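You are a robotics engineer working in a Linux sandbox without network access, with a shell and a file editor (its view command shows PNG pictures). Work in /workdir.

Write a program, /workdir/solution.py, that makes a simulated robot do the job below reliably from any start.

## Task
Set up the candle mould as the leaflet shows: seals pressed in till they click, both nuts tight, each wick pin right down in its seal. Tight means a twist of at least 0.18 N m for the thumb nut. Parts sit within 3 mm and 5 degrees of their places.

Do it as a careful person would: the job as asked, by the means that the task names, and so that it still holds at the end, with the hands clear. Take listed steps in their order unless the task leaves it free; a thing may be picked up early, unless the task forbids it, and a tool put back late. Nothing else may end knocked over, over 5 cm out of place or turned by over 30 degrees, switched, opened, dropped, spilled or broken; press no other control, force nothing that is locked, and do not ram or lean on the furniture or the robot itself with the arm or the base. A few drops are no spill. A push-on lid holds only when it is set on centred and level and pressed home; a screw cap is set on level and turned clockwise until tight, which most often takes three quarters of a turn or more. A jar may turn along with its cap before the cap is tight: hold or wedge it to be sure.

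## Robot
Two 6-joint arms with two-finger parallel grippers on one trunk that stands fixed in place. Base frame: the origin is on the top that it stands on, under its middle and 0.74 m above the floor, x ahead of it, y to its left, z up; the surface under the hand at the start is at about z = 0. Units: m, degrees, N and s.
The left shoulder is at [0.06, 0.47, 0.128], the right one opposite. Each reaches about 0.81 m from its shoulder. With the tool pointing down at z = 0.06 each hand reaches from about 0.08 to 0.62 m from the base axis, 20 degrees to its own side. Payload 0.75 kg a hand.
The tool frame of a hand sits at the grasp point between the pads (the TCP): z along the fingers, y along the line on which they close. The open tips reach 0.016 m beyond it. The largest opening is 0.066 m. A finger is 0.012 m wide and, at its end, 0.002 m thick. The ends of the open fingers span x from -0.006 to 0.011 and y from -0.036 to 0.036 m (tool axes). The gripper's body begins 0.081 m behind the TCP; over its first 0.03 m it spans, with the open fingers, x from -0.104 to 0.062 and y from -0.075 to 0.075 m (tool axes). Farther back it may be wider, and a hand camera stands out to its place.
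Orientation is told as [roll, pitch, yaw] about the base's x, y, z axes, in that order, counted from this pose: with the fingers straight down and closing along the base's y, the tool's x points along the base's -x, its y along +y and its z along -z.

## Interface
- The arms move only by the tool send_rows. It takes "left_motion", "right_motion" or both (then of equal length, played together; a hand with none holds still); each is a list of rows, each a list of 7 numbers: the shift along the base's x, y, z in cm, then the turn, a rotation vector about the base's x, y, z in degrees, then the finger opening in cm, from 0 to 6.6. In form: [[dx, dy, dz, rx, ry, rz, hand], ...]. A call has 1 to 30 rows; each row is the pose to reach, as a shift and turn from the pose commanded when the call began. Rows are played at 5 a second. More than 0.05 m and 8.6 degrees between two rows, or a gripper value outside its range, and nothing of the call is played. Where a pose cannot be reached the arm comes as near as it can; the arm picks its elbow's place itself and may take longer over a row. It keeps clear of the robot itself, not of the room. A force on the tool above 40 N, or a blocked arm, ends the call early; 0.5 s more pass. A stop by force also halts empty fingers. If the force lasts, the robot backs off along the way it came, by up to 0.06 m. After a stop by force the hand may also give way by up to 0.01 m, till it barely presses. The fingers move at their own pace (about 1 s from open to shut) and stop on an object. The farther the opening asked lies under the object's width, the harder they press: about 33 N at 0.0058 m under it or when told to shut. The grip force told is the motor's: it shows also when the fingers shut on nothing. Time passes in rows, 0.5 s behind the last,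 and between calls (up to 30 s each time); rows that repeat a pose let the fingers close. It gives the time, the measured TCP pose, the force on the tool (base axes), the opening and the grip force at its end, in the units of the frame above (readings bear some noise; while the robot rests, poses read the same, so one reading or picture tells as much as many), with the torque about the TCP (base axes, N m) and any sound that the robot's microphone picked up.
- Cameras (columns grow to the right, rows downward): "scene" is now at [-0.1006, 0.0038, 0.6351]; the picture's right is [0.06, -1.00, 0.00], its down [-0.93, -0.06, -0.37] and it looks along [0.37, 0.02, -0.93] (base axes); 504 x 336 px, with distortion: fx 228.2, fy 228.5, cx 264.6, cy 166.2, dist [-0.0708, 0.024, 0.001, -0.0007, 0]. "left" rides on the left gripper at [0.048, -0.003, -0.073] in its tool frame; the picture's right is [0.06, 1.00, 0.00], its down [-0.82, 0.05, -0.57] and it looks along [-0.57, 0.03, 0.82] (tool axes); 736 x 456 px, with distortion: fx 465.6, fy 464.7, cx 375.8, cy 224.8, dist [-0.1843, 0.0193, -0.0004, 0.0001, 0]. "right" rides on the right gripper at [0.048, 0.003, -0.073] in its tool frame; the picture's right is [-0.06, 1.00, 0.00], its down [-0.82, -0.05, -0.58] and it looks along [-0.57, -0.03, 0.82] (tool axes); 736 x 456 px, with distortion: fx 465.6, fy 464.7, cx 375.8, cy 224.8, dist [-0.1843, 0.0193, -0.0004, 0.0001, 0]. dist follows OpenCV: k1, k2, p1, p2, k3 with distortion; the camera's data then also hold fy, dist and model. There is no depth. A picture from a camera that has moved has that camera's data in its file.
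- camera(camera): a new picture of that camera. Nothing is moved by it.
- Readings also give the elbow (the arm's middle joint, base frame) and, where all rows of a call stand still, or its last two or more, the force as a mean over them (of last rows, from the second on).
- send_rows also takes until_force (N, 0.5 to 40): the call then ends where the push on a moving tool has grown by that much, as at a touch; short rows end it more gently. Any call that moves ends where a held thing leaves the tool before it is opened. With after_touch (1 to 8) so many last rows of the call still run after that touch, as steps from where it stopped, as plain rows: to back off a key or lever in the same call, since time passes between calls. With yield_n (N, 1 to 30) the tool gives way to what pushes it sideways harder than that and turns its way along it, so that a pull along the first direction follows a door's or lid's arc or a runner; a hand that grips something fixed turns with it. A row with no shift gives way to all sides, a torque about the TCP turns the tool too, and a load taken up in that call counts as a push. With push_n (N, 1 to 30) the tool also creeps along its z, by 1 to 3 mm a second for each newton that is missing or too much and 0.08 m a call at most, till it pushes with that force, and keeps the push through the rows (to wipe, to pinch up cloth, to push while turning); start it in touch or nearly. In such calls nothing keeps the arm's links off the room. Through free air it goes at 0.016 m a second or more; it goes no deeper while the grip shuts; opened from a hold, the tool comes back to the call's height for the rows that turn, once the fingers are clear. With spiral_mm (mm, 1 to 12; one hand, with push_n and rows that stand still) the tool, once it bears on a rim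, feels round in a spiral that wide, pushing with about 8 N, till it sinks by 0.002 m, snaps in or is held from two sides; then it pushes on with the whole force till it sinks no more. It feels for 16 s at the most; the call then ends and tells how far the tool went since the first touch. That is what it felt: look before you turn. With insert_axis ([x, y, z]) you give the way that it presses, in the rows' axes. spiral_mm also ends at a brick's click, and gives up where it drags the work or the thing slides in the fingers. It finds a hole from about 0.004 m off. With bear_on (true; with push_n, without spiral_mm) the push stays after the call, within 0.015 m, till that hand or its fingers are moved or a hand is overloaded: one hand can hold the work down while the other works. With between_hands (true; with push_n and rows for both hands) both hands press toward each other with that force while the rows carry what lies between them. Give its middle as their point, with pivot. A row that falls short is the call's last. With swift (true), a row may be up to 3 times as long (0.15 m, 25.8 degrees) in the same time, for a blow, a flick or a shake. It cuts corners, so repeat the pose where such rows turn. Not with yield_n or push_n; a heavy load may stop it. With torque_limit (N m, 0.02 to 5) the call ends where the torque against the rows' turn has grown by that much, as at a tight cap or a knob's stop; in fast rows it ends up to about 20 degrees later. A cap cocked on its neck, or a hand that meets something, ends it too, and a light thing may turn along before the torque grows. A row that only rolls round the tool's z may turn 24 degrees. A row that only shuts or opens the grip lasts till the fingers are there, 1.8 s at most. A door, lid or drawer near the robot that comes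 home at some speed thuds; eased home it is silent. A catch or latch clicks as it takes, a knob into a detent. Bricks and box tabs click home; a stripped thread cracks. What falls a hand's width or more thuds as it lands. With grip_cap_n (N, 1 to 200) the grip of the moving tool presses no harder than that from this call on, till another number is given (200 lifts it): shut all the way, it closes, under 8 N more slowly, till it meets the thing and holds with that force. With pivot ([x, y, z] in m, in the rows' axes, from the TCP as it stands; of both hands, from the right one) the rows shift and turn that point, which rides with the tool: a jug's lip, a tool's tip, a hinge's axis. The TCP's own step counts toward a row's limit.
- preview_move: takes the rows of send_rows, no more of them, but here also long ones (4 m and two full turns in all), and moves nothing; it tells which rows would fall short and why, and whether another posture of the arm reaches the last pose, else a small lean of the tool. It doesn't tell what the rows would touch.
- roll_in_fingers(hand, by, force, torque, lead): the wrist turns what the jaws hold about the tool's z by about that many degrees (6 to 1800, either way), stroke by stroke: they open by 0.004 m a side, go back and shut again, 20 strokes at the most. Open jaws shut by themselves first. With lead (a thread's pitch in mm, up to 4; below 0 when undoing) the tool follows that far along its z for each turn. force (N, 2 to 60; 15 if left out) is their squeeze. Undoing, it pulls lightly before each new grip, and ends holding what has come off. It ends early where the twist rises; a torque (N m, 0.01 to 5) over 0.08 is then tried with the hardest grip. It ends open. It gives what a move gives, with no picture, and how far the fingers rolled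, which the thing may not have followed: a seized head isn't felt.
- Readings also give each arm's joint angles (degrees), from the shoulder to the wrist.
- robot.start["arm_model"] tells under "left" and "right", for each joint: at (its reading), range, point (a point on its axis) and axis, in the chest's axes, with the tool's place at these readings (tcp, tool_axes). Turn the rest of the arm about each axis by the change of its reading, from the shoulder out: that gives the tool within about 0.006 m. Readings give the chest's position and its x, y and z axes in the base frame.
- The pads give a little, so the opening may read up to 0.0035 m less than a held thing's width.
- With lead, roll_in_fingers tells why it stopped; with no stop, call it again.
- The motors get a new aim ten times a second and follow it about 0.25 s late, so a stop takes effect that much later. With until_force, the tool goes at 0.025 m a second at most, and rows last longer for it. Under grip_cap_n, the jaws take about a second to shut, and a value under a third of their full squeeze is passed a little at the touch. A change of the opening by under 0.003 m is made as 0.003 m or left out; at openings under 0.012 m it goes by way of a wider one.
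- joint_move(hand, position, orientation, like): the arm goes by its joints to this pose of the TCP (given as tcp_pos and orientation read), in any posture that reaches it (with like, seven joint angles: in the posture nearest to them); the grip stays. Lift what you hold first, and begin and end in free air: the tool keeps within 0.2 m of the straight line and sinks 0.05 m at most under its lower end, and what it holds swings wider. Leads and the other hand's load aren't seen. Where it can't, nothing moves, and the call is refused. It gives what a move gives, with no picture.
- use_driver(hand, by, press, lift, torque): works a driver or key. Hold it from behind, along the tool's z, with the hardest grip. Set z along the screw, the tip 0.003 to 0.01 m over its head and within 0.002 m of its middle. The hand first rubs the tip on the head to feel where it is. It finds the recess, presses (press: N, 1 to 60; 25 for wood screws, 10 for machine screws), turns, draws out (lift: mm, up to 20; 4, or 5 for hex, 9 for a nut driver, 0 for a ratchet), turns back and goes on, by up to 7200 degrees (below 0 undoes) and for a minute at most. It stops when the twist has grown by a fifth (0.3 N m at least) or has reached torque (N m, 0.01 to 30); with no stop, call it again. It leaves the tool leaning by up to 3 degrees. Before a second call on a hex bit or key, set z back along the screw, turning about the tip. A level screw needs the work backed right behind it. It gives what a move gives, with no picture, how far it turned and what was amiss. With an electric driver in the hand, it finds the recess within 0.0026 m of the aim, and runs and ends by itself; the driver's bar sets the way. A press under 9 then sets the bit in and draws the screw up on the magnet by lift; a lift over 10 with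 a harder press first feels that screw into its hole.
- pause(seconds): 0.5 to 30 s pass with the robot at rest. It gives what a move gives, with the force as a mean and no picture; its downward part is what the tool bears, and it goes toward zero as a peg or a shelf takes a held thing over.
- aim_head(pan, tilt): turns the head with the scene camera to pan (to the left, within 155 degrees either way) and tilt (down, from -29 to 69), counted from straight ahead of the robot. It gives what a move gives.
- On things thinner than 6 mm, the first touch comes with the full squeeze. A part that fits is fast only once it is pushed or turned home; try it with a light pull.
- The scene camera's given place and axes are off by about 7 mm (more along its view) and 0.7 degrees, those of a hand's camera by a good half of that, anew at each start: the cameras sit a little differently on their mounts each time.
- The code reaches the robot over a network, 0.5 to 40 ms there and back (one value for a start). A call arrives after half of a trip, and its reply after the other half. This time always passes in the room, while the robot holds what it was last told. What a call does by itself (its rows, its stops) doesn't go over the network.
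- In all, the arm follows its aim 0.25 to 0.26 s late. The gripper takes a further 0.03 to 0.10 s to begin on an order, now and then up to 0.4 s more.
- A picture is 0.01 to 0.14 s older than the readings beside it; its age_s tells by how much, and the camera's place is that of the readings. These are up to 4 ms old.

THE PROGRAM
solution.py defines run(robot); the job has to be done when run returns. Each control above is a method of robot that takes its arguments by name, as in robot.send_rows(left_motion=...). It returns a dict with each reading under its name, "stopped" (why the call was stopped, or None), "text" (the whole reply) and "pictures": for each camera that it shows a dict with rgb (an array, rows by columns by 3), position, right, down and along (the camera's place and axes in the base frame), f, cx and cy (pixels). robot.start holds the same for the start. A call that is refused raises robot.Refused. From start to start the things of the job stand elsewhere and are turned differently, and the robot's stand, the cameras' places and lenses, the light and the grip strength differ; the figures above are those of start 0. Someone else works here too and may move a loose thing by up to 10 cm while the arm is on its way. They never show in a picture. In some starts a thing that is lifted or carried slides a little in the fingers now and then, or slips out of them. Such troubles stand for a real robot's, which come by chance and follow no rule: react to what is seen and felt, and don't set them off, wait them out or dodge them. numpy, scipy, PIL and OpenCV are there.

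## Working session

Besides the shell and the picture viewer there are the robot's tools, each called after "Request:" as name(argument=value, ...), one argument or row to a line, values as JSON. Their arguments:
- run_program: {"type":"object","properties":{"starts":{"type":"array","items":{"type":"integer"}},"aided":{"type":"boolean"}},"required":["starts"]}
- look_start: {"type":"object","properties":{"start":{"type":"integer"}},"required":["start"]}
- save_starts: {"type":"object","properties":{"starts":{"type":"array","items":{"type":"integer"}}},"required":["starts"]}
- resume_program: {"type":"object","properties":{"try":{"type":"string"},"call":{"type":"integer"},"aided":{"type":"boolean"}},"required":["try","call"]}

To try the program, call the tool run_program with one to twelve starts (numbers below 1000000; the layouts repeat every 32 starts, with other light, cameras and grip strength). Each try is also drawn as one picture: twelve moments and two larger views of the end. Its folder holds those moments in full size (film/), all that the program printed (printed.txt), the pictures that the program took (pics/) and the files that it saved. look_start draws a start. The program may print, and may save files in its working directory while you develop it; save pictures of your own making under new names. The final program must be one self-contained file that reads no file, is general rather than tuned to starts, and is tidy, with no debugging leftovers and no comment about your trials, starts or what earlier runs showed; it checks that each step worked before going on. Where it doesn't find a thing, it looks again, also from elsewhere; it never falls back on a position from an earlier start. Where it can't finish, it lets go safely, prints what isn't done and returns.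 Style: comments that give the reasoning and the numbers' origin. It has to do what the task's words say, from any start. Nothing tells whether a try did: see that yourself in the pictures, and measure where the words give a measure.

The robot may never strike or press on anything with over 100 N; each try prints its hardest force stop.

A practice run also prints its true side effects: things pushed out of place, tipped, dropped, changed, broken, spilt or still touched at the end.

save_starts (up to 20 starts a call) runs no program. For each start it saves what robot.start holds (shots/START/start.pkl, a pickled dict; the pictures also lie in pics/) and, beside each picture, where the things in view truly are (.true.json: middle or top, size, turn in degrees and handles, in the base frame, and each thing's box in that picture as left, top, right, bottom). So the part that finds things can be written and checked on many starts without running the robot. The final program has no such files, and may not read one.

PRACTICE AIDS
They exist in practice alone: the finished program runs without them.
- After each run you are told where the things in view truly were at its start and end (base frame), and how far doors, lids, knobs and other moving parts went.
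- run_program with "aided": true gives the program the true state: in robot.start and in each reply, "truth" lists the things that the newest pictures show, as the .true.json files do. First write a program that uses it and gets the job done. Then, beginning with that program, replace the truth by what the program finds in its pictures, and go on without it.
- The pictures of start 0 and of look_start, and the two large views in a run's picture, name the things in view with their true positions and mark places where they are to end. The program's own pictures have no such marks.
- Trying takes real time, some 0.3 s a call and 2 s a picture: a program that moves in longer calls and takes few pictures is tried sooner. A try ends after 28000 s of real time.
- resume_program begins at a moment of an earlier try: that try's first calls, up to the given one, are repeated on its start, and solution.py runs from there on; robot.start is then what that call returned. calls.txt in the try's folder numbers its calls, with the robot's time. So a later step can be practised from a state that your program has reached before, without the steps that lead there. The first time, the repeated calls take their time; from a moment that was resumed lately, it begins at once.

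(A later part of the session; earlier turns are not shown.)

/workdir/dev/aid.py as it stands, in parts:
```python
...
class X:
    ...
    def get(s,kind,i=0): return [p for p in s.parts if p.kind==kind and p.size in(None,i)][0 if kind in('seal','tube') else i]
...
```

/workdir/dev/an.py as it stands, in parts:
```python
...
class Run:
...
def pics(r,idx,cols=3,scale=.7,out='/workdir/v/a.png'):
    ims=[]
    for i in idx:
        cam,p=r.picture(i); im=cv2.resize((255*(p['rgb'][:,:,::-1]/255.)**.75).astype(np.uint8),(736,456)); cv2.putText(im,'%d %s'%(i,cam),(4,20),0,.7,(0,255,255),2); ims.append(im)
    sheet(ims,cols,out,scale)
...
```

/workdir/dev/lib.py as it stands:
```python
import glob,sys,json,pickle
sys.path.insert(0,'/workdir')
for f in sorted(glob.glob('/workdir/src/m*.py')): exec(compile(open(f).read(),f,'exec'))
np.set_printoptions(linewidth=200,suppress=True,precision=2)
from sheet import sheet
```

Request:
run_program(
  starts=[124,125,126,127,128,129,130,131,132,133,134,135],
)

```text
start 124: the program ran to its end; ended at 1442 s after 645 calls; force stops 1, the hardest at 40 N; side effects: none; picture: runs/042_start124/film.png
truly, at the start (base frame, m): small mould tube middle [0.369, 0.324, 0.038], turned -147.0 degrees; medium mould tube middle [0.462, 0.081, 0.038], turned 15.0 degrees; large mould tube middle [0.178, 0.259, 0.038], turned -92.0 degrees; pouring pan middle [0.117, -0.1, 0.011], turned -103.0 degrees; wick bridge middle [0.265, -0.307, 0.008], turned -121.0 degrees; wick pin middle [0.436, 0.285, 0.072], turned -90.0 degrees; wick pin middle [0.436, 0.24, 0.072], turned -90.0 degrees; wick pin middle [0.436, 0.195, 0.072], turned -90.0 degrees; small seal middle [0.363, 0.139, 0.014], turned -20.0 degrees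; medium seal middle [0.168, 0.35, 0.014], turned 76.0 degrees; large seal middle [0.163, 0.118, 0.014], turned -104.0 degrees; thumb nut middle [0.397, -0.151, 0.008], turned 165.0 degrees; thumb nut middle [0.462, -0.246, 0.008], turned 110.0 degrees; mould base middle [0.305, -0.03, 0.076], turned -90.0 degrees; mould leaflet middle [0.625, 0.001, 0.133], turned -91.0 degrees
truly, at the end (base frame, m): small mould tube middle [0.304, 0.026, 0.069], turned 146.0 degrees; medium mould tube middle [0.304, -0.023, 0.069], turned -34.0 degrees; large mould tube middle [0.304, -0.08, 0.069], turned -50.0 degrees; pouring pan middle [0.304, -0.03, 0.112], turned -90.0 degrees; wick bridge middle [0.304, -0.03, 0.131], turned -90.0 degrees; wick pin middle [0.426, 0.289, 0.105], turned -98.0 degrees; wick pin middle [0.436, 0.24, 0.072], turned -90.0 degrees; wick pin middle [0.436, 0.195, 0.072], turned -90.0 degrees; small seal middle [0.304, 0.026, 0.029], turned 180.0 degrees; medium seal middle [0.304, -0.023, 0.029], turned -171.0 degrees; large seal middle [0.304, -0.08, 0.029], turned -78.0 degrees; thumb nut middle [0.304, -0.128, 0.147], turned 161.0 degrees; thumb nut middle [0.305, 0.068, 0.147], turned -106.0 degrees; grooved post middle [0.255, -0.561, 0.055], turned 90.0 degrees; amber pane middle [0.385, -0.56, 0.044], turned 0.0 degrees; grooved post middle [0.255, -0.607, 0.055], turned 90.0 degrees
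  [350] stopped in row 7 (right hand): the held thing left the tool; the commanded pose is now the measured one
nut: the right arm was stopped
The nut has slipped out of the fingers.
  [598] stopped in row 5 (left hand): the force on the tool passed its limit at 40 N (the readings are from after the stop); the commanded pose is now the mea
pin: the left arm was stopped
  [600] stopped in row 4 (left hand): the held thing left the tool; the commanded pose is now the measured one
pin: the left arm was stopped
The pin has slipped out of the fingers.
Stopped: not found: pin. Steps not done: pin.
real 3649 cpu 456 calls 646

start 125: the program ran to its end; ended at 686 s after 361 calls; force stops 0; side effects: none; picture: runs/042_start125/film.png
truly, at the start (base frame, m): small mould tube middle [0.408, 0.105, 0.038], turned 103.0 degrees; medium mould tube middle [0.411, 0.21, 0.038], turned -31.0 degrees; large mould tube middle [0.341, 0.314, 0.038], turned -2.0 degrees; pouring pan middle [0.107, -0.246, 0.011], turned -75.0 degrees; wick bridge middle [0.303, -0.215, 0.008], turned -99.0 degrees; wick pin middle [0.436, 0.384, 0.072], turned -90.0 degrees; wick pin middle [0.436, 0.34, 0.072], turned -90.0 degrees; wick pin middle [0.436, 0.294, 0.072], turned -90.0 degrees; small seal middle [0.227, 0.347, 0.014], turned 59.0 degrees; medium seal middle [0.26, 0.535, 0.014], turned 79.0 degrees; large seal middle [0.16, 0.143, 0.014], turned -117.0 degrees; thumb nut middle [0.383, 0.019, 0.008], turned -8.0 degrees; thumb nut middle [0.491, -0.106, 0.008], turned 46.0 degrees; mould base middle [0.305, 0.07, 0.076], turned -90.0 degrees; mould leaflet middle [0.576, 0.177, 0.133], turned -90.0 degrees
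truly, at the end (base frame, m): small mould tube middle [0.304, 0.126, 0.069], turned 53.0 degrees; medium mould tube middle [0.304, 0.077, 0.069], turned -52.0 degrees; large mould tube middle [0.304, 0.02, 0.069], turned -56.0 degrees; pouring pan middle [0.304, 0.069, 0.112], turned -90.0 degrees; wick bridge middle [0.304, 0.069, 0.131], turned -90.0 degrees; wick pin middle [0.436, 0.384, 0.072], turned -90.0 degrees; wick pin middle [0.436, 0.34, 0.072], turned -90.0 degrees; wick pin middle [0.436, 0.294, 0.072], turned -90.0 degrees; small seal middle [0.305, 0.126, 0.029], turned 27.0 degrees; medium seal middle [0.304, 0.077, 0.029], turned 0.0 degrees; large seal middle [0.304, 0.02, 0.029], turned -100.0 degrees; thumb nut middle [0.304, -0.028, 0.148], turned -26.0 degrees; grooved post middle [0.255, -0.461, 0.055], turned 90.0 degrees; grooved post middle [0.255, -0.507, 0.055], turned 90.0 degrees; grooved post middle [0.255, -0.553, 0.055], turned 90.0 degrees; amber pane middle [0.385, -0.46, 0.044], turned 0.0 degrees
nut: the nut is not on the axis of the hand's roll
nut: no grip gets the nut to its seat
nut: no grip gets the nut to its seat
nut: no grip gets the nut to its seat
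Stopped: the nut can't be got at. Steps not done: nut, tightening, pin.
real 1617 cpu 86 calls 362

start 126: the program ran to its end; ended at 1274 s after 689 calls; force stops 0; side effects: none; picture: runs/042_start126/film.png
truly, at the start (base frame, m): small mould tube middle [0.384, 0.155, 0.038], turned 105.0 degrees; medium mould tube middle [0.406, 0.404, 0.038], turned -169.0 degrees; large mould tube middle [0.514, 0.299, 0.038], turned 34.0 degrees; pouring pan middle [0.112, -0.246, 0.011], turned -8.0 degrees; wick bridge middle [0.266, -0.352, 0.008], turned -87.0 degrees; wick pin middle [0.436, 0.284, 0.072], turned -90.0 degrees; wick pin middle [0.436, 0.24, 0.072], turned -90.0 degrees; wick pin middle [0.436, 0.194, 0.072], turned -90.0 degrees; small seal middle [0.232, 0.221, 0.014], turned 74.0 degrees; medium seal middle [0.253, 0.415, 0.014], turned -89.0 degrees; large seal middle [0.209, 0.122, 0.014], turned -163.0 degrees; thumb nut middle [0.326, -0.193, 0.008], turned -74.0 degrees; thumb nut middle [0.347, -0.299, 0.008], turned -50.0 degrees; mould base middle [0.305, -0.03, 0.076], turned -90.0 degrees; mould leaflet middle [0.581, 0.014, 0.133], turned -85.0 degrees
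truly, at the end (base frame, m): small mould tube middle [0.306, 0.026, 0.069], turned 98.0 degrees; medium mould tube middle [0.305, -0.023, 0.069], turned 119.0 degrees; large mould tube middle [0.304, -0.08, 0.069], turned 57.0 degrees; pouring pan middle [0.305, -0.031, 0.112], turned -91.0 degrees; wick bridge middle [0.305, -0.031, 0.131], turned -91.0 degrees; wick pin middle [0.305, 0.026, 0.092], turned -59.0 degrees; wick pin middle [0.304, -0.081, 0.092], turned 149.0 degrees; wick pin middle [0.305, -0.024, 0.092], turned 123.0 degrees; small seal middle [0.306, 0.026, 0.029], turned -2.0 degrees; medium seal middle [0.305, -0.023, 0.029], turned -136.0 degrees; large seal middle [0.305, -0.08, 0.029], turned -159.0 degrees; thumb nut middle [0.306, 0.068, 0.147], turned -32.0 degrees; thumb nut middle [0.304, -0.128, 0.147], turned -69.0 degrees; grooved post middle [0.255, -0.561, 0.055], turned 90.0 degrees; grooved post middle [0.255, -0.607, 0.055], turned 90.0 degrees; amber pane middle [0.385, -0.56, 0.044], turned 0.0 degrees
large seal: the fingers did not close on the large seal
The mould is set up.
real 3358 cpu 158 calls 690

start 127: the program ran to its end; ended at 1115 s after 640 calls; force stops 0; side effects: none; picture: runs/042_start127/film.png
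truly, at the start (base frame, m): small mould tube middle [0.368, 0.233, 0.038], turned -3.0 degrees; medium mould tube middle [0.41, -0.066, 0.038], turned 7.0 degrees; large mould tube middle [0.503, 0.265, 0.038], turned 16.0 degrees; pouring pan middle [0.138, -0.206, 0.011], turned -136.0 degrees; wick bridge middle [0.387, -0.321, 0.008], turned -90.0 degrees; wick pin middle [0.436, 0.285, 0.072], turned -90.0 degrees; wick pin middle [0.436, 0.24, 0.072], turned -90.0 degrees; wick pin middle [0.436, 0.195, 0.072], turned -90.0 degrees; small seal middle [0.164, 0.159, 0.014], turned -25.0 degrees; medium seal middle [0.268, 0.248, 0.014], turned 55.0 degrees; large seal middle [0.261, 0.136, 0.014], turned -80.0 degrees; thumb nut middle [0.455, -0.251, 0.008], turned 4.0 degrees; thumb nut middle [0.455, -0.341, 0.008], turned -42.0 degrees; mould base middle [0.305, -0.03, 0.076], turned -90.0 degrees; mould leaflet middle [0.596, -0.066, 0.133], turned -88.0 degrees
truly, at the end (base frame, m): small mould tube middle [0.305, 0.026, 0.069], turned -87.0 degrees; medium mould tube middle [0.305, -0.023, 0.069], turned 32.0 degrees; large mould tube middle [0.305, -0.08, 0.069], turned 76.0 degrees; pouring pan middle [0.305, -0.03, 0.112], turned -90.0 degrees; wick bridge middle [0.305, -0.03, 0.131], turned -90.0 degrees; wick pin middle [0.305, -0.024, 0.092], turned -129.0 degrees; wick pin middle [0.305, 0.026, 0.092], turned -58.0 degrees; wick pin middle [0.304, -0.08, 0.093], turned 131.0 degrees; small seal middle [0.305, 0.026, 0.029], turned -92.0 degrees; medium seal middle [0.305, -0.023, 0.029], turned 44.0 degrees; large seal middle [0.305, -0.08, 0.029], turned -69.0 degrees; thumb nut middle [0.305, -0.128, 0.147], turned -10.0 degrees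; thumb nut middle [0.305, 0.068, 0.147], turned 139.0 degrees; grooved post middle [0.255, -0.561, 0.055], turned 90.0 degrees; grooved post middle [0.255, -0.607, 0.055], turned 90.0 degrees; amber pane middle [0.385, -0.56, 0.044], turned 0.0 degrees
The mould is set up.
real 2902 cpu 88 calls 641

start 128: the program ran to its end; ended at 324 s after 114 calls; force stops 0; side effects: none; picture: runs/042_start128/film.png
truly, at the start (base frame, m): small mould tube middle [0.332, 0.099, 0.038], turned -56.0 degrees; medium mould tube middle [0.269, 0.177, 0.038], turned 49.0 degrees; large mould tube middle [0.505, 0.273, 0.038], turned 147.0 degrees; pouring pan middle [0.03, -0.262, 0.011], turned -29.0 degrees; wick bridge middle [0.176, -0.35, 0.008], turned -90.0 degrees; wick pin middle [0.336, 0.284, 0.072], turned -90.0 degrees; wick pin middle [0.336, 0.24, 0.072], turned -90.0 degrees; wick pin middle [0.336, 0.194, 0.072], turned -90.0 degrees; small seal middle [0.06, 0.167, 0.014], turned 89.0 degrees; medium seal middle [-0.003, 0.341, 0.014], turned -164.0 degrees; large seal middle [0.156, 0.136, 0.014], turned -25.0 degrees; thumb nut middle [0.299, -0.17, 0.008], turned 157.0 degrees; thumb nut middle [0.275, -0.352, 0.008], turned 80.0 degrees; amber pane middle [0.285, -0.56, 0.044], turned 0.0 degrees; amber pane middle [0.285, -0.608, 0.044], turned 0.0 degrees; amber pane middle [0.285, -0.654, 0.044], turned 0.0 degrees
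truly, at the end (base frame, m): small mould tube middle [0.332, 0.099, 0.038], turned -56.0 degrees; medium mould tube middle [0.269, 0.177, 0.038], turned 49.0 degrees; large mould tube middle [0.505, 0.273, 0.038], turned 147.0 degrees; pouring pan middle [0.03, -0.262, 0.011], turned -29.0 degrees; wick bridge middle [0.176, -0.35, 0.008], turned -90.0 degrees; wick pin middle [0.336, 0.284, 0.072], turned -90.0 degrees; wick pin middle [0.336, 0.24, 0.072], turned -90.0 degrees; wick pin middle [0.336, 0.194, 0.072], turned -90.0 degrees; small seal middle [0.205, 0.026, 0.029], turned 63.0 degrees; medium seal middle [-0.003, 0.341, 0.014], turned -164.0 degrees; large seal middle [0.205, -0.08, 0.029], turned -22.0 degrees; thumb nut middle [0.299, -0.17, 0.008], turned 157.0 degrees; thumb nut middle [0.275, -0.352, 0.008], turned 80.0 degrees; amber pane middle [0.285, -0.56, 0.044], turned 0.0 degrees; amber pane middle [0.285, -0.608, 0.044], turned 0.0 degrees; grooved post middle [0.155, -0.561, 0.055], turned 90.0 degrees
medium seal: no grip gets the medium seal to its seat
medium seal: no grip gets the medium seal to its seat
medium seal: no grip gets the medium seal to its seat
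Stopped: the medium seal can't be got at. Steps not done: seal, tube, pan, bridge, nut, tightening, pin.
real 703 cpu 103 calls 115

start 129: the program ran to its end; ended at 1174 s after 646 calls; force stops 0; side effects: none; picture: runs/042_start129/film.png
truly, at the start (base frame, m): small mould tube middle [0.199, -0.081, 0.038], turned -69.0 degrees; medium mould tube middle [0.421, 0.368, 0.038], turned 117.0 degrees; large mould tube middle [0.246, 0.378, 0.038], turned 168.0 degrees; pouring pan middle [0.094, -0.236, 0.011], turned 21.0 degrees; wick bridge middle [0.3, -0.361, 0.008], turned -104.0 degrees; wick pin middle [0.436, 0.284, 0.072], turned -90.0 degrees; wick pin middle [0.436, 0.24, 0.072], turned -90.0 degrees; wick pin middle [0.436, 0.194, 0.072], turned -90.0 degrees; small seal middle [0.151, 0.151, 0.014], turned 30.0 degrees; medium seal middle [0.256, 0.213, 0.014], turned -136.0 degrees; large seal middle [0.465, 0.076, 0.014], turned 20.0 degrees; thumb nut middle [0.415, -0.085, 0.008], turned 163.0 degrees; thumb nut middle [0.498, -0.328, 0.008], turned 39.0 degrees; mould base middle [0.305, -0.03, 0.076], turned -90.0 degrees; mould leaflet middle [0.619, -0.033, 0.133], turned -91.0 degrees
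truly, at the end (base frame, m): small mould tube middle [0.305, 0.026, 0.069], turned -80.0 degrees; medium mould tube middle [0.305, -0.023, 0.069], turned 51.0 degrees; large mould tube middle [0.306, -0.08, 0.069], turned 30.0 degrees; pouring pan middle [0.305, -0.031, 0.112], turned -90.0 degrees; wick bridge middle [0.305, -0.031, 0.131], turned -89.0 degrees; wick pin middle [0.306, -0.081, 0.093], turned -106.0 degrees; wick pin middle [0.305, 0.025, 0.093], turned -59.0 degrees; wick pin middle [0.305, -0.023, 0.092], turned 125.0 degrees; small seal middle [0.305, 0.026, 0.029], turned -33.0 degrees; medium seal middle [0.306, -0.023, 0.029], turned -135.0 degrees; large seal middle [0.306, -0.08, 0.029], turned -9.0 degrees; thumb nut middle [0.307, -0.128, 0.147], turned 148.0 degrees; thumb nut middle [0.305, 0.068, 0.147], turned -163.0 degrees; grooved post middle [0.255, -0.561, 0.055], turned 90.0 degrees; grooved post middle [0.255, -0.607, 0.055], turned 90.0 degrees; amber pane middle [0.385, -0.56, 0.044], turned 0.0 degrees
The mould is set up.
real 3067 cpu 98 calls 647

start 130: the program ran to its end; ended at 1260 s after 723 calls; force stops 0; side effects: none; picture: runs/042_start130/film.png
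truly, at the start (base frame, m): small mould tube middle [0.159, 0.336, 0.038], turned -17.0 degrees; medium mould tube middle [0.187, 0.211, 0.038], turned -103.0 degrees; large mould tube middle [0.321, 0.467, 0.038], turned -119.0 degrees; pouring pan middle [0.147, -0.234, 0.011], turned -27.0 degrees; wick bridge middle [0.316, -0.24, 0.008], turned -84.0 degrees; wick pin middle [0.436, 0.29, 0.072], turned -90.0 degrees; wick pin middle [0.436, 0.244, 0.072], turned -90.0 degrees; small seal middle [0.295, 0.215, 0.014], turned 10.0 degrees; medium seal middle [0.359, 0.382, 0.014], turned 72.0 degrees; large seal middle [0.163, 0.113, 0.014], turned -10.0 degrees; thumb nut middle [0.375, -0.144, 0.008], turned 120.0 degrees; thumb nut middle [0.436, -0.341, 0.008], turned -2.0 degrees; mould base middle [0.305, 0.02, 0.076], turned -90.0 degrees; mould leaflet middle [0.581, 0.061, 0.133], turned -91.0 degrees
truly, at the end (base frame, m): small mould tube middle [0.305, 0.076, 0.069], turned -37.0 degrees; medium mould tube middle [0.304, 0.027, 0.069], turned -103.0 degrees; large mould tube middle [0.304, -0.03, 0.069], turned 174.0 degrees; pouring pan middle [0.304, 0.019, 0.112], turned -90.0 degrees; wick bridge middle [0.304, 0.019, 0.131], turned -90.0 degrees; wick pin middle [0.305, 0.076, 0.092], turned -80.0 degrees; wick pin middle [0.304, -0.031, 0.092], turned 53.0 degrees; wick pin middle [0.304, 0.026, 0.092], turned 117.0 degrees; small seal middle [0.305, 0.076, 0.029], turned -154.0 degrees; medium seal middle [0.305, 0.027, 0.029], turned -8.0 degrees; large seal middle [0.304, -0.03, 0.029], turned 49.0 degrees; thumb nut middle [0.305, 0.118, 0.147], turned -133.0 degrees; thumb nut middle [0.304, -0.078, 0.147], turned -4.0 degrees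; grooved post middle [0.255, -0.511, 0.055], turned 90.0 degrees; grooved post middle [0.255, -0.557, 0.055], turned 90.0 degrees; amber pane middle [0.385, -0.51, 0.044], turned 0.0 degrees
The mould is set up.
real 3426 cpu 125 calls 724

start 131: the program ran to its end; ended at 1264 s after 676 calls; force stops 0; side effects: none; picture: runs/042_start131/film.png
truly, at the start (base frame, m): small mould tube middle [0.186, -0.037, 0.038], turned 42.0 degrees; medium mould tube middle [0.362, 0.322, 0.038], turned -71.0 degrees; large mould tube middle [0.504, 0.338, 0.038], turned -180.0 degrees; pouring pan middle [0.093, -0.201, 0.011], turned -63.0 degrees; wick bridge middle [0.332, -0.279, 0.008], turned -75.0 degrees; wick pin middle [0.436, 0.284, 0.072], turned -90.0 degrees; wick pin middle [0.436, 0.24, 0.072], turned -90.0 degrees; wick pin middle [0.436, 0.194, 0.072], turned -90.0 degrees; small seal middle [0.366, 0.173, 0.014], turned -88.0 degrees; medium seal middle [0.278, 0.397, 0.014], turned 4.0 degrees; large seal middle [0.257, 0.154, 0.014], turned 137.0 degrees; thumb nut middle [0.432, -0.175, 0.008], turned 72.0 degrees; thumb nut middle [0.407, -0.365, 0.008], turned -162.0 degrees; mould base middle [0.305, -0.03, 0.076], turned -90.0 degrees; mould leaflet middle [0.604, 0.032, 0.133], turned -89.0 degrees
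truly, at the end (base frame, m): small mould tube middle [0.305, 0.026, 0.069], turned -33.0 degrees; medium mould tube middle [0.305, -0.023, 0.069], turned -137.0 degrees; large mould tube middle [0.305, -0.08, 0.069], turned 90.0 degrees; pouring pan middle [0.305, -0.03, 0.112], turned -90.0 degrees; wick bridge middle [0.305, -0.031, 0.131], turned -90.0 degrees; wick pin middle [0.304, -0.023, 0.092], turned -125.0 degrees; wick pin middle [0.304, -0.08, 0.093], turned 134.0 degrees; wick pin middle [0.305, 0.025, 0.093], turned -40.0 degrees; small seal middle [0.305, 0.026, 0.029], turned -21.0 degrees; medium seal middle [0.305, -0.023, 0.029], turned -38.0 degrees; large seal middle [0.305, -0.08, 0.029], turned 81.0 degrees; thumb nut middle [0.305, -0.128, 0.147], turned 52.0 degrees; thumb nut middle [0.305, 0.068, 0.147], turned -16.0 degrees; grooved post middle [0.255, -0.561, 0.055], turned 90.0 degrees; grooved post middle [0.255, -0.607, 0.055], turned 90.0 degrees; amber pane middle [0.385, -0.56, 0.044], turned 0.0 degrees
The mould is set up.
real 3178 cpu 157 calls 677

start 132: the program ran to its end; ended at 1159 s after 660 calls; force stops 0; side effects: none; picture: runs/042_start132/film.png
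truly, at the start (base frame, m): small mould tube middle [0.503, 0.279, 0.038], turned -111.0 degrees; medium mould tube middle [0.265, 0.148, 0.038], turned 65.0 degrees; large mould tube middle [0.317, 0.404, 0.038], turned -49.0 degrees; pouring pan middle [0.262, -0.337, 0.011], turned -86.0 degrees; wick bridge middle [0.345, -0.31, 0.008], turned -90.0 degrees; wick pin middle [0.436, 0.285, 0.072], turned -90.0 degrees; wick pin middle [0.436, 0.24, 0.072], turned -90.0 degrees; wick pin middle [0.436, 0.195, 0.072], turned -90.0 degrees; small seal middle [0.251, 0.233, 0.014], turned 141.0 degrees; medium seal middle [0.064, 0.255, 0.014], turned 152.0 degrees; large seal middle [0.189, 0.057, 0.014], turned -119.0 degrees; thumb nut middle [0.283, -0.186, 0.008], turned 28.0 degrees; thumb nut middle [0.394, -0.404, 0.008], turned 20.0 degrees; mould base middle [0.305, -0.03, 0.076], turned -90.0 degrees; mould leaflet middle [0.525, -0.053, 0.133], turned -88.0 degrees
truly, at the end (base frame, m): small mould tube middle [0.306, 0.027, 0.069], turned -159.0 degrees; medium mould tube middle [0.305, -0.022, 0.069], turned 34.0 degrees; large mould tube middle [0.304, -0.079, 0.069], turned -157.0 degrees; pouring pan middle [0.305, -0.03, 0.112], turned -91.0 degrees; wick bridge middle [0.305, -0.03, 0.131], turned -91.0 degrees; wick pin middle [0.304, -0.08, 0.093], turned -122.0 degrees; wick pin middle [0.305, -0.023, 0.093], turned -103.0 degrees; wick pin middle [0.306, 0.026, 0.092], turned -35.0 degrees; small seal middle [0.306, 0.027, 0.029], turned -3.0 degrees; medium seal middle [0.305, -0.022, 0.029], turned -82.0 degrees; large seal middle [0.304, -0.079, 0.029], turned -106.0 degrees; thumb nut middle [0.306, 0.069, 0.147], turned 6.0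 degrees; thumb nut middle [0.304, -0.127, 0.147], turned 28.0 degrees; grooved post middle [0.255, -0.561, 0.055], turned 90.0 degrees; amber pane middle [0.385, -0.56, 0.044], turned 0.0 degrees; grooved post middle [0.255, -0.607, 0.055], turned 90.0 degrees
The mould is set up.
real 3007 cpu 91 calls 661

start 133: the program ran to its end; ended at 1326 s after 729 calls; force stops 0; side effects: none; picture: runs/042_start133/film.png
truly, at the start (base frame, m): small mould tube middle [0.344, 0.274, 0.038], turned -72.0 degrees; medium mould tube middle [0.345, 0.334, 0.038], turned -81.0 degrees; large mould tube middle [0.09, 0.273, 0.038], turned -67.0 degrees; pouring pan middle [0.161, 0.027, 0.011], turned 95.0 degrees; wick bridge middle [0.283, -0.297, 0.008], turned -82.0 degrees; wick pin middle [0.436, 0.284, 0.072], turned -90.0 degrees; wick pin middle [0.436, 0.24, 0.072], turned -90.0 degrees; wick pin middle [0.436, 0.194, 0.072], turned -90.0 degrees; small seal middle [0.258, 0.233, 0.014], turned 84.0 degrees; medium seal middle [0.293, 0.437, 0.014], turned 92.0 degrees; large seal middle [0.302, 0.161, 0.014], turned 30.0 degrees; thumb nut middle [0.41, -0.111, 0.008], turned 52.0 degrees; thumb nut middle [0.416, -0.268, 0.008], turned 37.0 degrees; mould base middle [0.305, -0.03, 0.076], turned -90.0 degrees; mould leaflet middle [0.604, -0.02, 0.133], turned -95.0 degrees
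truly, at the end (base frame, m): small mould tube middle [0.304, 0.026, 0.069], turned -71.0 degrees; medium mould tube middle [0.305, -0.023, 0.069], turned -147.0 degrees; large mould tube middle [0.304, -0.08, 0.069], turned -16.0 degrees; pouring pan middle [0.304, -0.03, 0.112], turned -90.0 degrees; wick bridge middle [0.304, -0.03, 0.131], turned -90.0 degrees; wick pin middle [0.304, -0.08, 0.093], turned -112.0 degrees; wick pin middle [0.304, -0.023, 0.092], turned -102.0 degrees; wick pin middle [0.304, 0.026, 0.092], turned -40.0 degrees; small seal middle [0.305, 0.026, 0.029], turned -4.0 degrees; medium seal middle [0.305, -0.023, 0.029], turned 38.0 degrees; large seal middle [0.304, -0.08, 0.029], turned 19.0 degrees; thumb nut middle [0.304, -0.128, 0.147], turned 73.0 degrees; thumb nut middle [0.305, 0.068, 0.147], turned -125.0 degrees; grooved post middle [0.255, -0.561, 0.055], turned 90.0 degrees; amber pane middle [0.385, -0.56, 0.044], turned 0.0 degrees; grooved post middle [0.255, -0.607, 0.055], turned 90.0 degrees
large tube: the large tube was not where it had been seen
pin: the pin does not sit right
The mould is set up.
real 3439 cpu 125 calls 730

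start 134: the program ran to its end; ended at 1232 s after 680 calls; force stops 0; side effects: none; picture: runs/042_start134/film.png
truly, at the start (base frame, m): small mould tube middle [0.2, 0.126, 0.038], turned -82.0 degrees; medium mould tube middle [0.361, 0.348, 0.038], turned 1.0 degrees; large mould tube middle [0.289, 0.305, 0.038], turned -176.0 degrees; pouring pan middle [0.428, -0.055, 0.011], turned 96.0 degrees; wick bridge middle [0.275, -0.308, 0.008], turned -89.0 degrees; wick pin middle [0.436, 0.284, 0.072], turned -90.0 degrees; wick pin middle [0.436, 0.24, 0.072], turned -90.0 degrees; wick pin middle [0.436, 0.194, 0.072], turned -90.0 degrees; small seal middle [0.168, 0.193, 0.014], turned 128.0 degrees; medium seal middle [0.218, 0.397, 0.014], turned 105.0 degrees; large seal middle [0.353, 0.165, 0.014], turned -53.0 degrees; thumb nut middle [0.35, -0.275, 0.008], turned -27.0 degrees; thumb nut middle [0.412, -0.276, 0.008], turned 171.0 degrees; mould base middle [0.305, -0.03, 0.076], turned -90.0 degrees; mould leaflet middle [0.595, -0.023, 0.133], turned -92.0 degrees
truly, at the end (base frame, m): small mould tube middle [0.305, 0.026, 0.069], turned -101.0 degrees; medium mould tube middle [0.305, -0.023, 0.069], turned -72.0 degrees; large mould tube middle [0.304, -0.08, 0.069], turned 159.0 degrees; pouring pan middle [0.304, -0.03, 0.112], turned -90.0 degrees; wick bridge middle [0.304, -0.031, 0.131], turned -90.0 degrees; wick pin middle [0.304, -0.081, 0.093], turned -110.0 degrees; wick pin middle [0.304, 0.026, 0.092], turned -60.0 degrees; wick pin middle [0.304, -0.023, 0.092], turned 123.0 degrees; small seal middle [0.305, 0.026, 0.029], turned -64.0 degrees; medium seal middle [0.304, -0.023, 0.029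], turned -172.0 degrees; large seal middle [0.304, -0.08, 0.029], turned -124.0 degrees; thumb nut middle [0.305, 0.068, 0.147], turned -167.0 degrees; thumb nut middle [0.304, -0.128, 0.147], turned 161.0 degrees; grooved post middle [0.255, -0.561, 0.055], turned 90.0 degrees; amber pane middle [0.385, -0.56, 0.044], turned 0.0 degrees; grooved post middle [0.255, -0.607, 0.055], turned 90.0 degrees
The mould is set up.
real 3276 cpu 114 calls 681

start 135: the program ran to its end; ended at 1184 s after 679 calls; force stops 0; side effects: none; picture: runs/042_start135/film.png
truly, at the start (base frame, m): small mould tube middle [0.506, 0.466, 0.038], turned 69.0 degrees; medium mould tube middle [0.429, 0.025, 0.038], turned 149.0 degrees; large mould tube middle [0.507, 0.36, 0.038], turned -22.0 degrees; pouring pan middle [0.234, -0.18, 0.011], turned 105.0 degrees; wick bridge middle [0.336, -0.195, 0.008], turned -94.0 degrees; wick pin middle [0.436, 0.384, 0.072], turned -90.0 degrees; wick pin middle [0.436, 0.34, 0.072], turned -90.0 degrees; wick pin middle [0.436, 0.294, 0.072], turned -90.0 degrees; small seal middle [0.341, 0.337, 0.014], turned 38.0 degrees; medium seal middle [0.282, 0.416, 0.014], turned -59.0 degrees; large seal middle [0.169, 0.082, 0.014], turned 7.0 degrees; thumb nut middle [0.442, -0.035, 0.008], turned -1.0 degrees; thumb nut middle [0.4, -0.102, 0.008], turned -12.0 degrees; grooved post middle [0.255, -0.461, 0.055], turned 90.0 degrees; grooved post middle [0.255, -0.507, 0.055], turned 90.0 degrees; grooved post middle [0.255, -0.553, 0.055], turned 90.0 degrees
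truly, at the end (base frame, m): small mould tube middle [0.304, 0.126, 0.069], turned -3.0 degrees; medium mould tube middle [0.304, 0.077, 0.069], turned 107.0 degrees; large mould tube middle [0.304, 0.02, 0.069], turned -107.0 degrees; pouring pan middle [0.304, 0.069, 0.112], turned -90.0 degrees; wick bridge middle [0.304, 0.07, 0.131], turned -90.0 degrees; wick pin middle [0.304, 0.077, 0.092], turned -120.0 degrees; wick pin middle [0.304, 0.126, 0.092], turned -82.0 degrees; wick pin middle [0.304, 0.019, 0.092], turned 119.0 degrees; small seal middle [0.304, 0.126, 0.029], turned 57.0 degrees; medium seal middle [0.304, 0.077, 0.029], turned -106.0 degrees; large seal middle [0.304, 0.02, 0.029], turned 20.0 degrees; thumb nut middle [0.305, 0.168, 0.147], turned 33.0 degrees; thumb nut middle [0.304, -0.028, 0.147], turned -7.0 degrees; grooved post middle [0.255, -0.461, 0.055], turned 90.0 degrees; grooved post middle [0.255, -0.507, 0.055], turned 90.0 degrees; grooved post middle [0.255, -0.553, 0.055], turned 90.0 degrees
  [331] stopped in row 5 (left hand): the held thing left the tool; the commanded pose is now the measured one
nut: the left arm was stopped
The nut has slipped out of the fingers.
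The mould is set up.
real 3097 cpu 122 calls 680
```

```bash
cd /workdir/dev; python3 an.py 042_start124 575 700 stroke | cut -c1-170 | head -60; echo; python3 an.py 042_start125 230 400 settle,stroke | cut -c1-170; echo;  python3 an.py 042_start128 0 400 settle,stroke | cut -c1-170
```

```text
578 1004s level 0.3 [np.float64(0.3043426319547664), np.float64(0.3292732179929325)]
== 588 1018s plan pin cost 0.4 True left -60 [ 0.3  -0.08  0.04]
590 1022s measure pin flip 0 sup 0.85 n 33 moved (0.3 0.5 0.0|-0.0 0.0 0.0) no truth
592 1026s settle 0 (0.3 0.0 0.4|0.1 -0.2 0.1)
593 1027s grip pin short 1.8 F 31
598 1035s trouble the left arm was stopped
== 599 1037s plan pin cost 3.4 True left -60 [ 0.3  -0.08  0.04]
600 1039s trouble the left arm was stopped
606 1049s find missing ['pin'] hints [[0.53, 0.16, 0.0], [0.5, 0.11, 0.07], [0.21, 0.06, 0.07], [0.47, 0.06, 0.07], [0.2, -0.51, 0.07], [0.46, 0.11, 0.07], [0.44, 0.06, 0
608 1058s find missing ['pin'] hints [[0.44, -0.15, 0.07], [0.49, -0.02, 0.07], [0.49, -0.02, 0.07], [0.44, -0.01, 0.07], [0.24, -0.11, 0.07], [0.49, -0.16, 0.07], [-0.03
611 1072s find missing ['pin'] hints [[0.49, -0.02, 0.07], [0.49, -0.02, 0.07], [-0.02, -0.03, 0.0], [0.44, -0.01, 0.07], [-0.02, -0.04, 0.0], [-0.03, 0.37, 0.07], [0.02,
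613 1084s find missing ['pin'] hints [[-0.02, -0.03, 0.0], [-0.02, -0.04, 0.0], [-0.03, 0.37, 0.07], [0.02, 0.03, 0.0], [0.2, -0.51, 0.07], [0.25, -0.52, 0.07], [0.11, 0.
615 1098s find missing ['pin'] hints [[-0.03, 0.37, 0.07], [0.2, -0.51, 0.07], [0.25, -0.52, 0.07], [0.11, 0.35, 0.07], [0.2, -0.55, 0.07], [0.11, -0.35, 0.07], [0.1, -0.
615 1098s find missing ['pin'] hints [[-0.03, 0.37, 0.07], [-0.02, 0.37, 0.07], [0.2, -0.51, 0.07], [0.2, -0.52, 0.07], [0.25, -0.52, 0.07], [0.11, 0.35, 0.07], [0.2, -0.
618 1134s find missing ['pin'] hints [[-0.03, 0.37, 0.07], [-0.02, 0.37, 0.07], [0.11, 0.35, 0.07], [0.11, -0.35, 0.07], [0.1, -0.35, 0.07], [0.03, 0.36, 0.0], [-0.03, -0
622 1163s find missing ['pin'] hints [[-0.03, 0.37, 0.07], [-0.02, 0.37, 0.07], [0.13, -0.4, 0.0], [0.11, -0.35, 0.07], [0.1, -0.35, 0.07], [0.14, -0.41, 0.0], [-0.03, -0
626 1195s find missing ['pin'] hints [[-0.03, 0.37, 0.07], [-0.02, 0.37, 0.07], [-0.05, -0.37, 0.0], [0.29, -0.48, 0.07], [0.02, 0.46, 0.0], [0.58, -0.21, 0.07], [-0.03, 
628 1224s find missing ['pin'] hints [[-0.03, 0.37, 0.07], [-0.02, 0.37, 0.07], [0.29, -0.48, 0.07], [0.02, 0.46, 0.0], [0.58, -0.21, 0.07], [-0.03, 0.49, 0.0]]
630 1255s find missing ['pin'] hints [[-0.03, 0.37, 0.07], [-0.02, 0.37, 0.07], [0.02, 0.46, 0.0], [0.58, -0.21, 0.07], [-0.03, 0.49, 0.0]]
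635 1298s find missing ['pin'] hints [[-0.03, 0.37, 0.07], [-0.02, 0.37, 0.07], [0.21, 0.07, 0.0], [0.02, 0.45, 0.0], [0.58, -0.21, 0.07]]
639 1340s find missing ['pin'] hints [[-0.03, 0.37, 0.07], [-0.02, 0.37, 0.07], [0.11, -0.44, 0.0], [0.08, -0.38, 0.0], [-0.03, -0.41, 0.0], [0.02, 0.45, 0.0], [0.58, -0.
641 1373s find missing ['pin'] hints [[-0.03, 0.37, 0.07], [-0.02, 0.37, 0.07], [0.02, 0.45, 0.0], [0.58, -0.21, 0.07], [0.0, -0.44, 0.0]]
643 1407s find missing ['pin'] hints [[-0.03, 0.37, 0.07], [-0.02, 0.37, 0.07], [0.02, 0.45, 0.0], [0.0, -0.44, 0.0]]

== 231 448s plan bridge cost 3.5 True right -20 [0.31 0.07 0.12]
233 452s measure bridge flip 0 sup 0.91 n 96 moved (-1.6 -0.3 -0.6|0.0 -0.0 -0.0) no truth
233 452s measure bridge flip 3 sup 0.71 n 96 moved (-1.4 0.4 0.1|-0.0 0.0 179.9) no truth
238 461s grip bridge short 0.6 F 33
241 467s grasp sup 0.96 n 47 (0.2 -0.1 -0.6|0.1 0.1 0.1) no truth
241 467s grasp sup 0.96 n 46 (0.2 -0.1 -0.6|0.3 0.1 0.1) no truth
241 467s local sup 0.97 n 48 (-0.1 -0.1 0.6|0.0 0.0 0.1)
246 476s stage 23 (-0.3 -0.4 -1.5|-0.0 0.1 0.0) [11.7, 20.4, 3.6] 
247 476s grasp sup 0.98 n 46 (0.0 -0.0 -0.0|0.2 -0.0 0.0) no truth
247 476s grasp sup 0.98 n 46 (0.0 -0.0 -0.0|0.3 0.0 0.1) no truth
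248 480s stage 0 (-0.1 -0.6 -0.4|0.4 -0.2 -0.1) [1.5, 1.1, 10.2] 
254 491s mould (0.5 0.0 0.0|0.1 0.1 0.1) sup 0.76 n 235
254 491s seated bridge sup 0.83 n 99 (-0.3 -0.4 0.2|0.1 0.1 0.0)
== 258 505s plan nut cost 1.3 True right 0 [ 0.31 -0.03  0.15]
260 510s measure nut flip 0 sup 0.84 n 74 moved (0.0 -1.3 -0.3|-0.0 -0.0 0.0) no truth
266 520s grip nut short 1.1 F 33
269 526s grasp sup 0.77 n 60 (0.1 1.9 -0.1|0.1 -0.1 -0.0) no truth
269 526s grasp sup 0.80 n 55 (0.1 1.9 -0.2|0.0 -0.1 -0.0) no truth
269 526s local sup 0.67 n 117 (-0.6 -0.9 0.3|0.0 -0.0 -0.1)
274 535s stage 0 (-0.1 0.5 -0.3|-0.0 -0.2 -0.2) [1.6, 3.1, 9.3] 
276 539s pull [-1.09 -0.08  1.21] [-9.4, -15.8, -22.2]
== 280 544s plan nut cost 0.9 True right 0 [ 0.31 -0.03  0.15]
282 547s grasp sup 0.78 n 55 (0.1 -0.0 0.4|-0.3 0.4 0.0) no truth
282 547s grasp sup 0.78 n 55 (0.1 -0.0 0.4|-0.5 0.4 0.0) no truth
282 547s trouble the nut is not on the axis of the hand's roll
== 284 549s plan nut cost 6.3 False right 0 [ 0.44 -0.1   0.  ]
286 555s grasp sup 0.93 n 55 (-0.2 -0.0 0.4|-0.1 -0.5 0.0) no truth
286 555s grasp sup 0.93 n 55 (-0.2 -0.0 0.4|-0.1 -0.5 0.0) no truth
288 560s stage 0 (-0.3 -0.1 -2.2|0.1 -0.1 -0.2) [0.6, 1.0, 7.7] 
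== 292 563s plan nut cost 3.3 True right 0 [ 0.31 -0.03  0.15]
294 565s measure nut flip 0 sup 0.86 n 74 moved (0.4 0.0 0.1|0.0 -0.0 -0.0) no truth
297 570s grip nut short 1.7 F 33
300 575s grasp sup 0.87 n 52 (0.5 -0.2 0.3|0.1 0.1 0.0) no truth
300 575s grasp sup 0.87 n 52 (0.5 -0.2 0.3|0.1 0.1 0.0) no truth
300 575s local sup 0.59 n 114 (-1.7 -1.1 0.2|0.0 -0.0 -0.5)
302 579s stage 0 (-0.2 0.4 0.0|0.1 0.1 -0.3) [-6.0, -10.0, 2.5] 
304 583s pull [ 0.1  -0.1   0.22] [-7.6, -12.5, -21.1]
360 680s trouble no grip gets the nut to its seat
360 680s trouble no grip gets the nut to its seat
360 680s trouble no grip gets the nut to its seat

39 78s calibration l0.2/0.87 l0.8/0.86 l0.5/0.92 l0.3/0.87 l0.4/0.86 r0.7/0.82 r0.6/0.84 r0.5/0.91 r0.3/0.86 r0.6/0.83 [[-0.8, -0.0, -0.1, 0.9, -2.2, -0.9], [-0.3, 0.2, -
41 83s find missing ['medium seal', 'medium tube', 'large tube', 'pan', 'pin', 'pin', 'pin'] hints [[0.0, 0.34, 0.01], [0.34, 0.28, 0.07], [0.34, 0.24, 0.07], [0.24, 0.15
44 101s find missing ['medium tube', 'large tube', 'pan', 'pin', 'pin', 'pin'] hints [[0.34, 0.28, 0.07], [0.34, 0.24, 0.07], [0.24, 0.15, 0.07], [0.33, 0.19, 0.07], [0.3
46 113s find missing ['large tube', 'pan'] hints [[0.51, 0.27, 0.04], [0.54, 0.45, 0.04], [-0.11, -0.47, 0.04], [-0.06, -0.2, 0.04]]
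48 125s find missing ['pan'] hints []
52 146s find missing ['pan'] hints []
52 146s find missing ['pan'] hints []
55 169s find missing ['pan'] hints []
55 169s find missing ['pan'] hints []
58 194s find missing [] hints []
== 61 207s plan small seal cost 1.9 True left -30 [0.21 0.02 0.01]
63 211s measure small seal flip 0 sup 0.80 n 80 moved (-0.6 -1.1 0.4|-0.0 0.0 -0.0) no truth
69 221s grip small seal short -0.1 F 32
72 227s grasp sup 0.86 n 60 (-0.3 0.4 0.5|0.1 0.2 0.0) no truth
72 227s grasp sup 0.93 n 56 (-0.4 0.4 0.6|0.2 0.3 0.1) no truth
72 227s local sup 0.90 n 71 (-0.5 -0.3 -0.4|-0.0 0.0 -0.1)
77 236s stage 0 (0.1 0.5 0.8|-0.4 0.4 -0.3) [5.3, -13.5, 17.5] 
78 239s stage -16 (0.2 0.2 -1.3|-0.2 0.2 -0.1) [1.8, -3.4, 24.4] snap
86 257s mould (-0.5 0.2 0.1|-0.0 0.0 0.1) sup 0.87 n 208
86 257s seated small seal sup 0.94 n 45 (-0.2 -0.0 0.1|0.0 -0.0 -0.0)
== 90 265s plan large seal cost 0.3 True left 20 [ 0.21 -0.08  0.01]
92 270s measure large seal flip 0 sup 0.74 n 110 moved (-0.1 -0.5 0.0|-0.0 -0.0 -0.0) no truth
97 280s grip large seal short 1.2 F 31
100 287s grasp sup 0.75 n 105 (-2.5 0.4 0.6|-1.2 0.1 0.4) no truth
100 287s grasp sup 0.75 n 104 (-2.5 0.4 0.6|-1.3 0.1 0.5) no truth
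100 287s local sup 0.83 n 51 (-0.2 -0.1 -0.4|0.0 -0.0 0.1)
104 294s stage 0 (0.1 -0.2 1.4|-0.4 0.0 0.1) [4.9, -10.8, 14.0] 
105 296s stage -16 (0.1 -0.1 0.2|-0.4 0.0 0.0) [3.6, -12.4, 24.8] snap
112 312s mould (-0.2 0.1 0.2|-0.0 0.0 -0.0) sup 0.90 n 191
112 312s seated large seal sup 0.96 n 54 (-0.3 0.0 -0.3|-0.0 -0.0 0.0)
112 312s trouble no grip gets the medium seal to its seat
112 312s trouble no grip gets the medium seal to its seat
112 312s trouble no grip gets the medium seal to its seat
```

```bash
cd /workdir/dev; cat > q6.py <<'EOF'
from an import *
r=Run('042_start124')
for i in range(590,603):
    n,k,e=r.log[i]
    if 'left_tcp_pos' in e: print(i,n,len(k.get('left_motion',[])),np.array(k.get('left_motion',[[0]*7]))[-1].round(1),np.array(e['left_tcp_pos'])*1000,e['left_orientation'],e['left_force'],e['left_torque'],e['left_opening'],e.get('stopped'))
    else: print(i,n)
I=[i for i,e in enumerate(r.log) if e[2].get('pictures') and 588<i<616]; print(I)
pics(r,I[:6])
EOF
python3 q6.py | cut -c1-260
```

```text
590 camera
591 send_rows 2 [ 0.   0.   1.3 -0.1 -1.8 -0.2  3. ] [440.4 291.4 173.9] [-1.5, 59.3, 64.6] [-0.8, -1.1, -5.9] [-0.04, -0.19, 0.27] 0.0302 None
592 send_rows 9 [-0.   0.  -5.8  0.2  1.8  0.1  3. ] [438.7 291.7 128.1] [-1.2, 59.5, 64.5] [-0.4, 0.0, 4.3] [-0.17, 0.21, -0.17] 0.0302 None
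593 send_rows 2 [0. 0. 0. 0. 0. 0. 0.] [438.4 291.9 127.4] [-0.4, 59.4, 65.4] [-3.1, 0.7, 3.3] [0.05, 0.13, 0.0] 0.0122 None
594 send_rows 4 [ 0.1 -0.   2.4 -0.3 -1.8 -0.   0. ] [438.6 291.6 137.3] [-0.4, 59.4, 65.5] [1.0, -0.2, -6.9] [0.29, -0.11, 0.1] 0.0122 None
595 send_rows 5 [-0.   0.   1.1 -0.  -0.   0.   0. ] [438.7 291.6 147.6] [-0.4, 59.6, 65.4] [0.8, 0.3, -7.7] [0.22, -0.15, 0.15] 0.0122 None
596 send_rows 5 [-0.  -0.   1.1 -0.  -0.  -0.   0. ] [438.9 292.  158.6] [-0.3, 59.5, 65.5] [1.1, 0.6, -7.3] [0.15, -0.16, 0.16] 0.0122 None
597 send_rows 4 [-0.1 -0.2  1.3 -0.  -0.  -0.2  0. ] [438.5 292.1 162.6] [-0.9, 58.9, 64.2] [0.8, -1.9, -17.9] [-0.14, -0.45, 0.11] 0.0125 None
598 send_rows 20 [-15.1 -36.   11.   -1.7   1.4  -6.2   0. ] [427.2 293.4 169.6] [0.9, 59.1, 64.8] [-11.4, 1.2, 0.3] [-0.04, 0.1, -0.35] 0.0127 stopped in row 5 (left hand): the force on the tool passed its limit at 40 N (the readings are from after the stop);
599 pause 0 [0 0 0 0 0 0 0] [429.1 292.7 169.7] [0.2, 59.1, 64.4] [-7.7, -0.2, 0.1] [-0.27, 0.0, -0.17] 0.0127 None
600 send_rows 20 [-14.1 -36.3  13.   -3.   -1.3  -4.7   0. ] [385.4 294.2 212.4] [-0.5, 58.6, 64.4] [1.8, 0.5, 0.6] [0.07, 0.06, -0.07] 0.0 stopped in row 4 (left hand): the held thing left the tool; the commanded pose is now the measured one
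601 pause 0 [0 0 0 0 0 0 0] [385.4 294.2 212.4] [-0.5, 58.6, 64.4] [0.9, 0.4, -0.8] [0.07, 0.07, -0.11] 0.0 None
602 send_rows 15 [ -8.8  17.8  11.5  34.5 -53.5 -59.3   0. ] [300.5 471.1 327.1] [0.1, -0.3, -1.4] [0.4, -0.6, -6.5] [-0.1, -0.25, -0.01] 0.0 None
[590, 604, 606, 608, 611, 613, 615]
```

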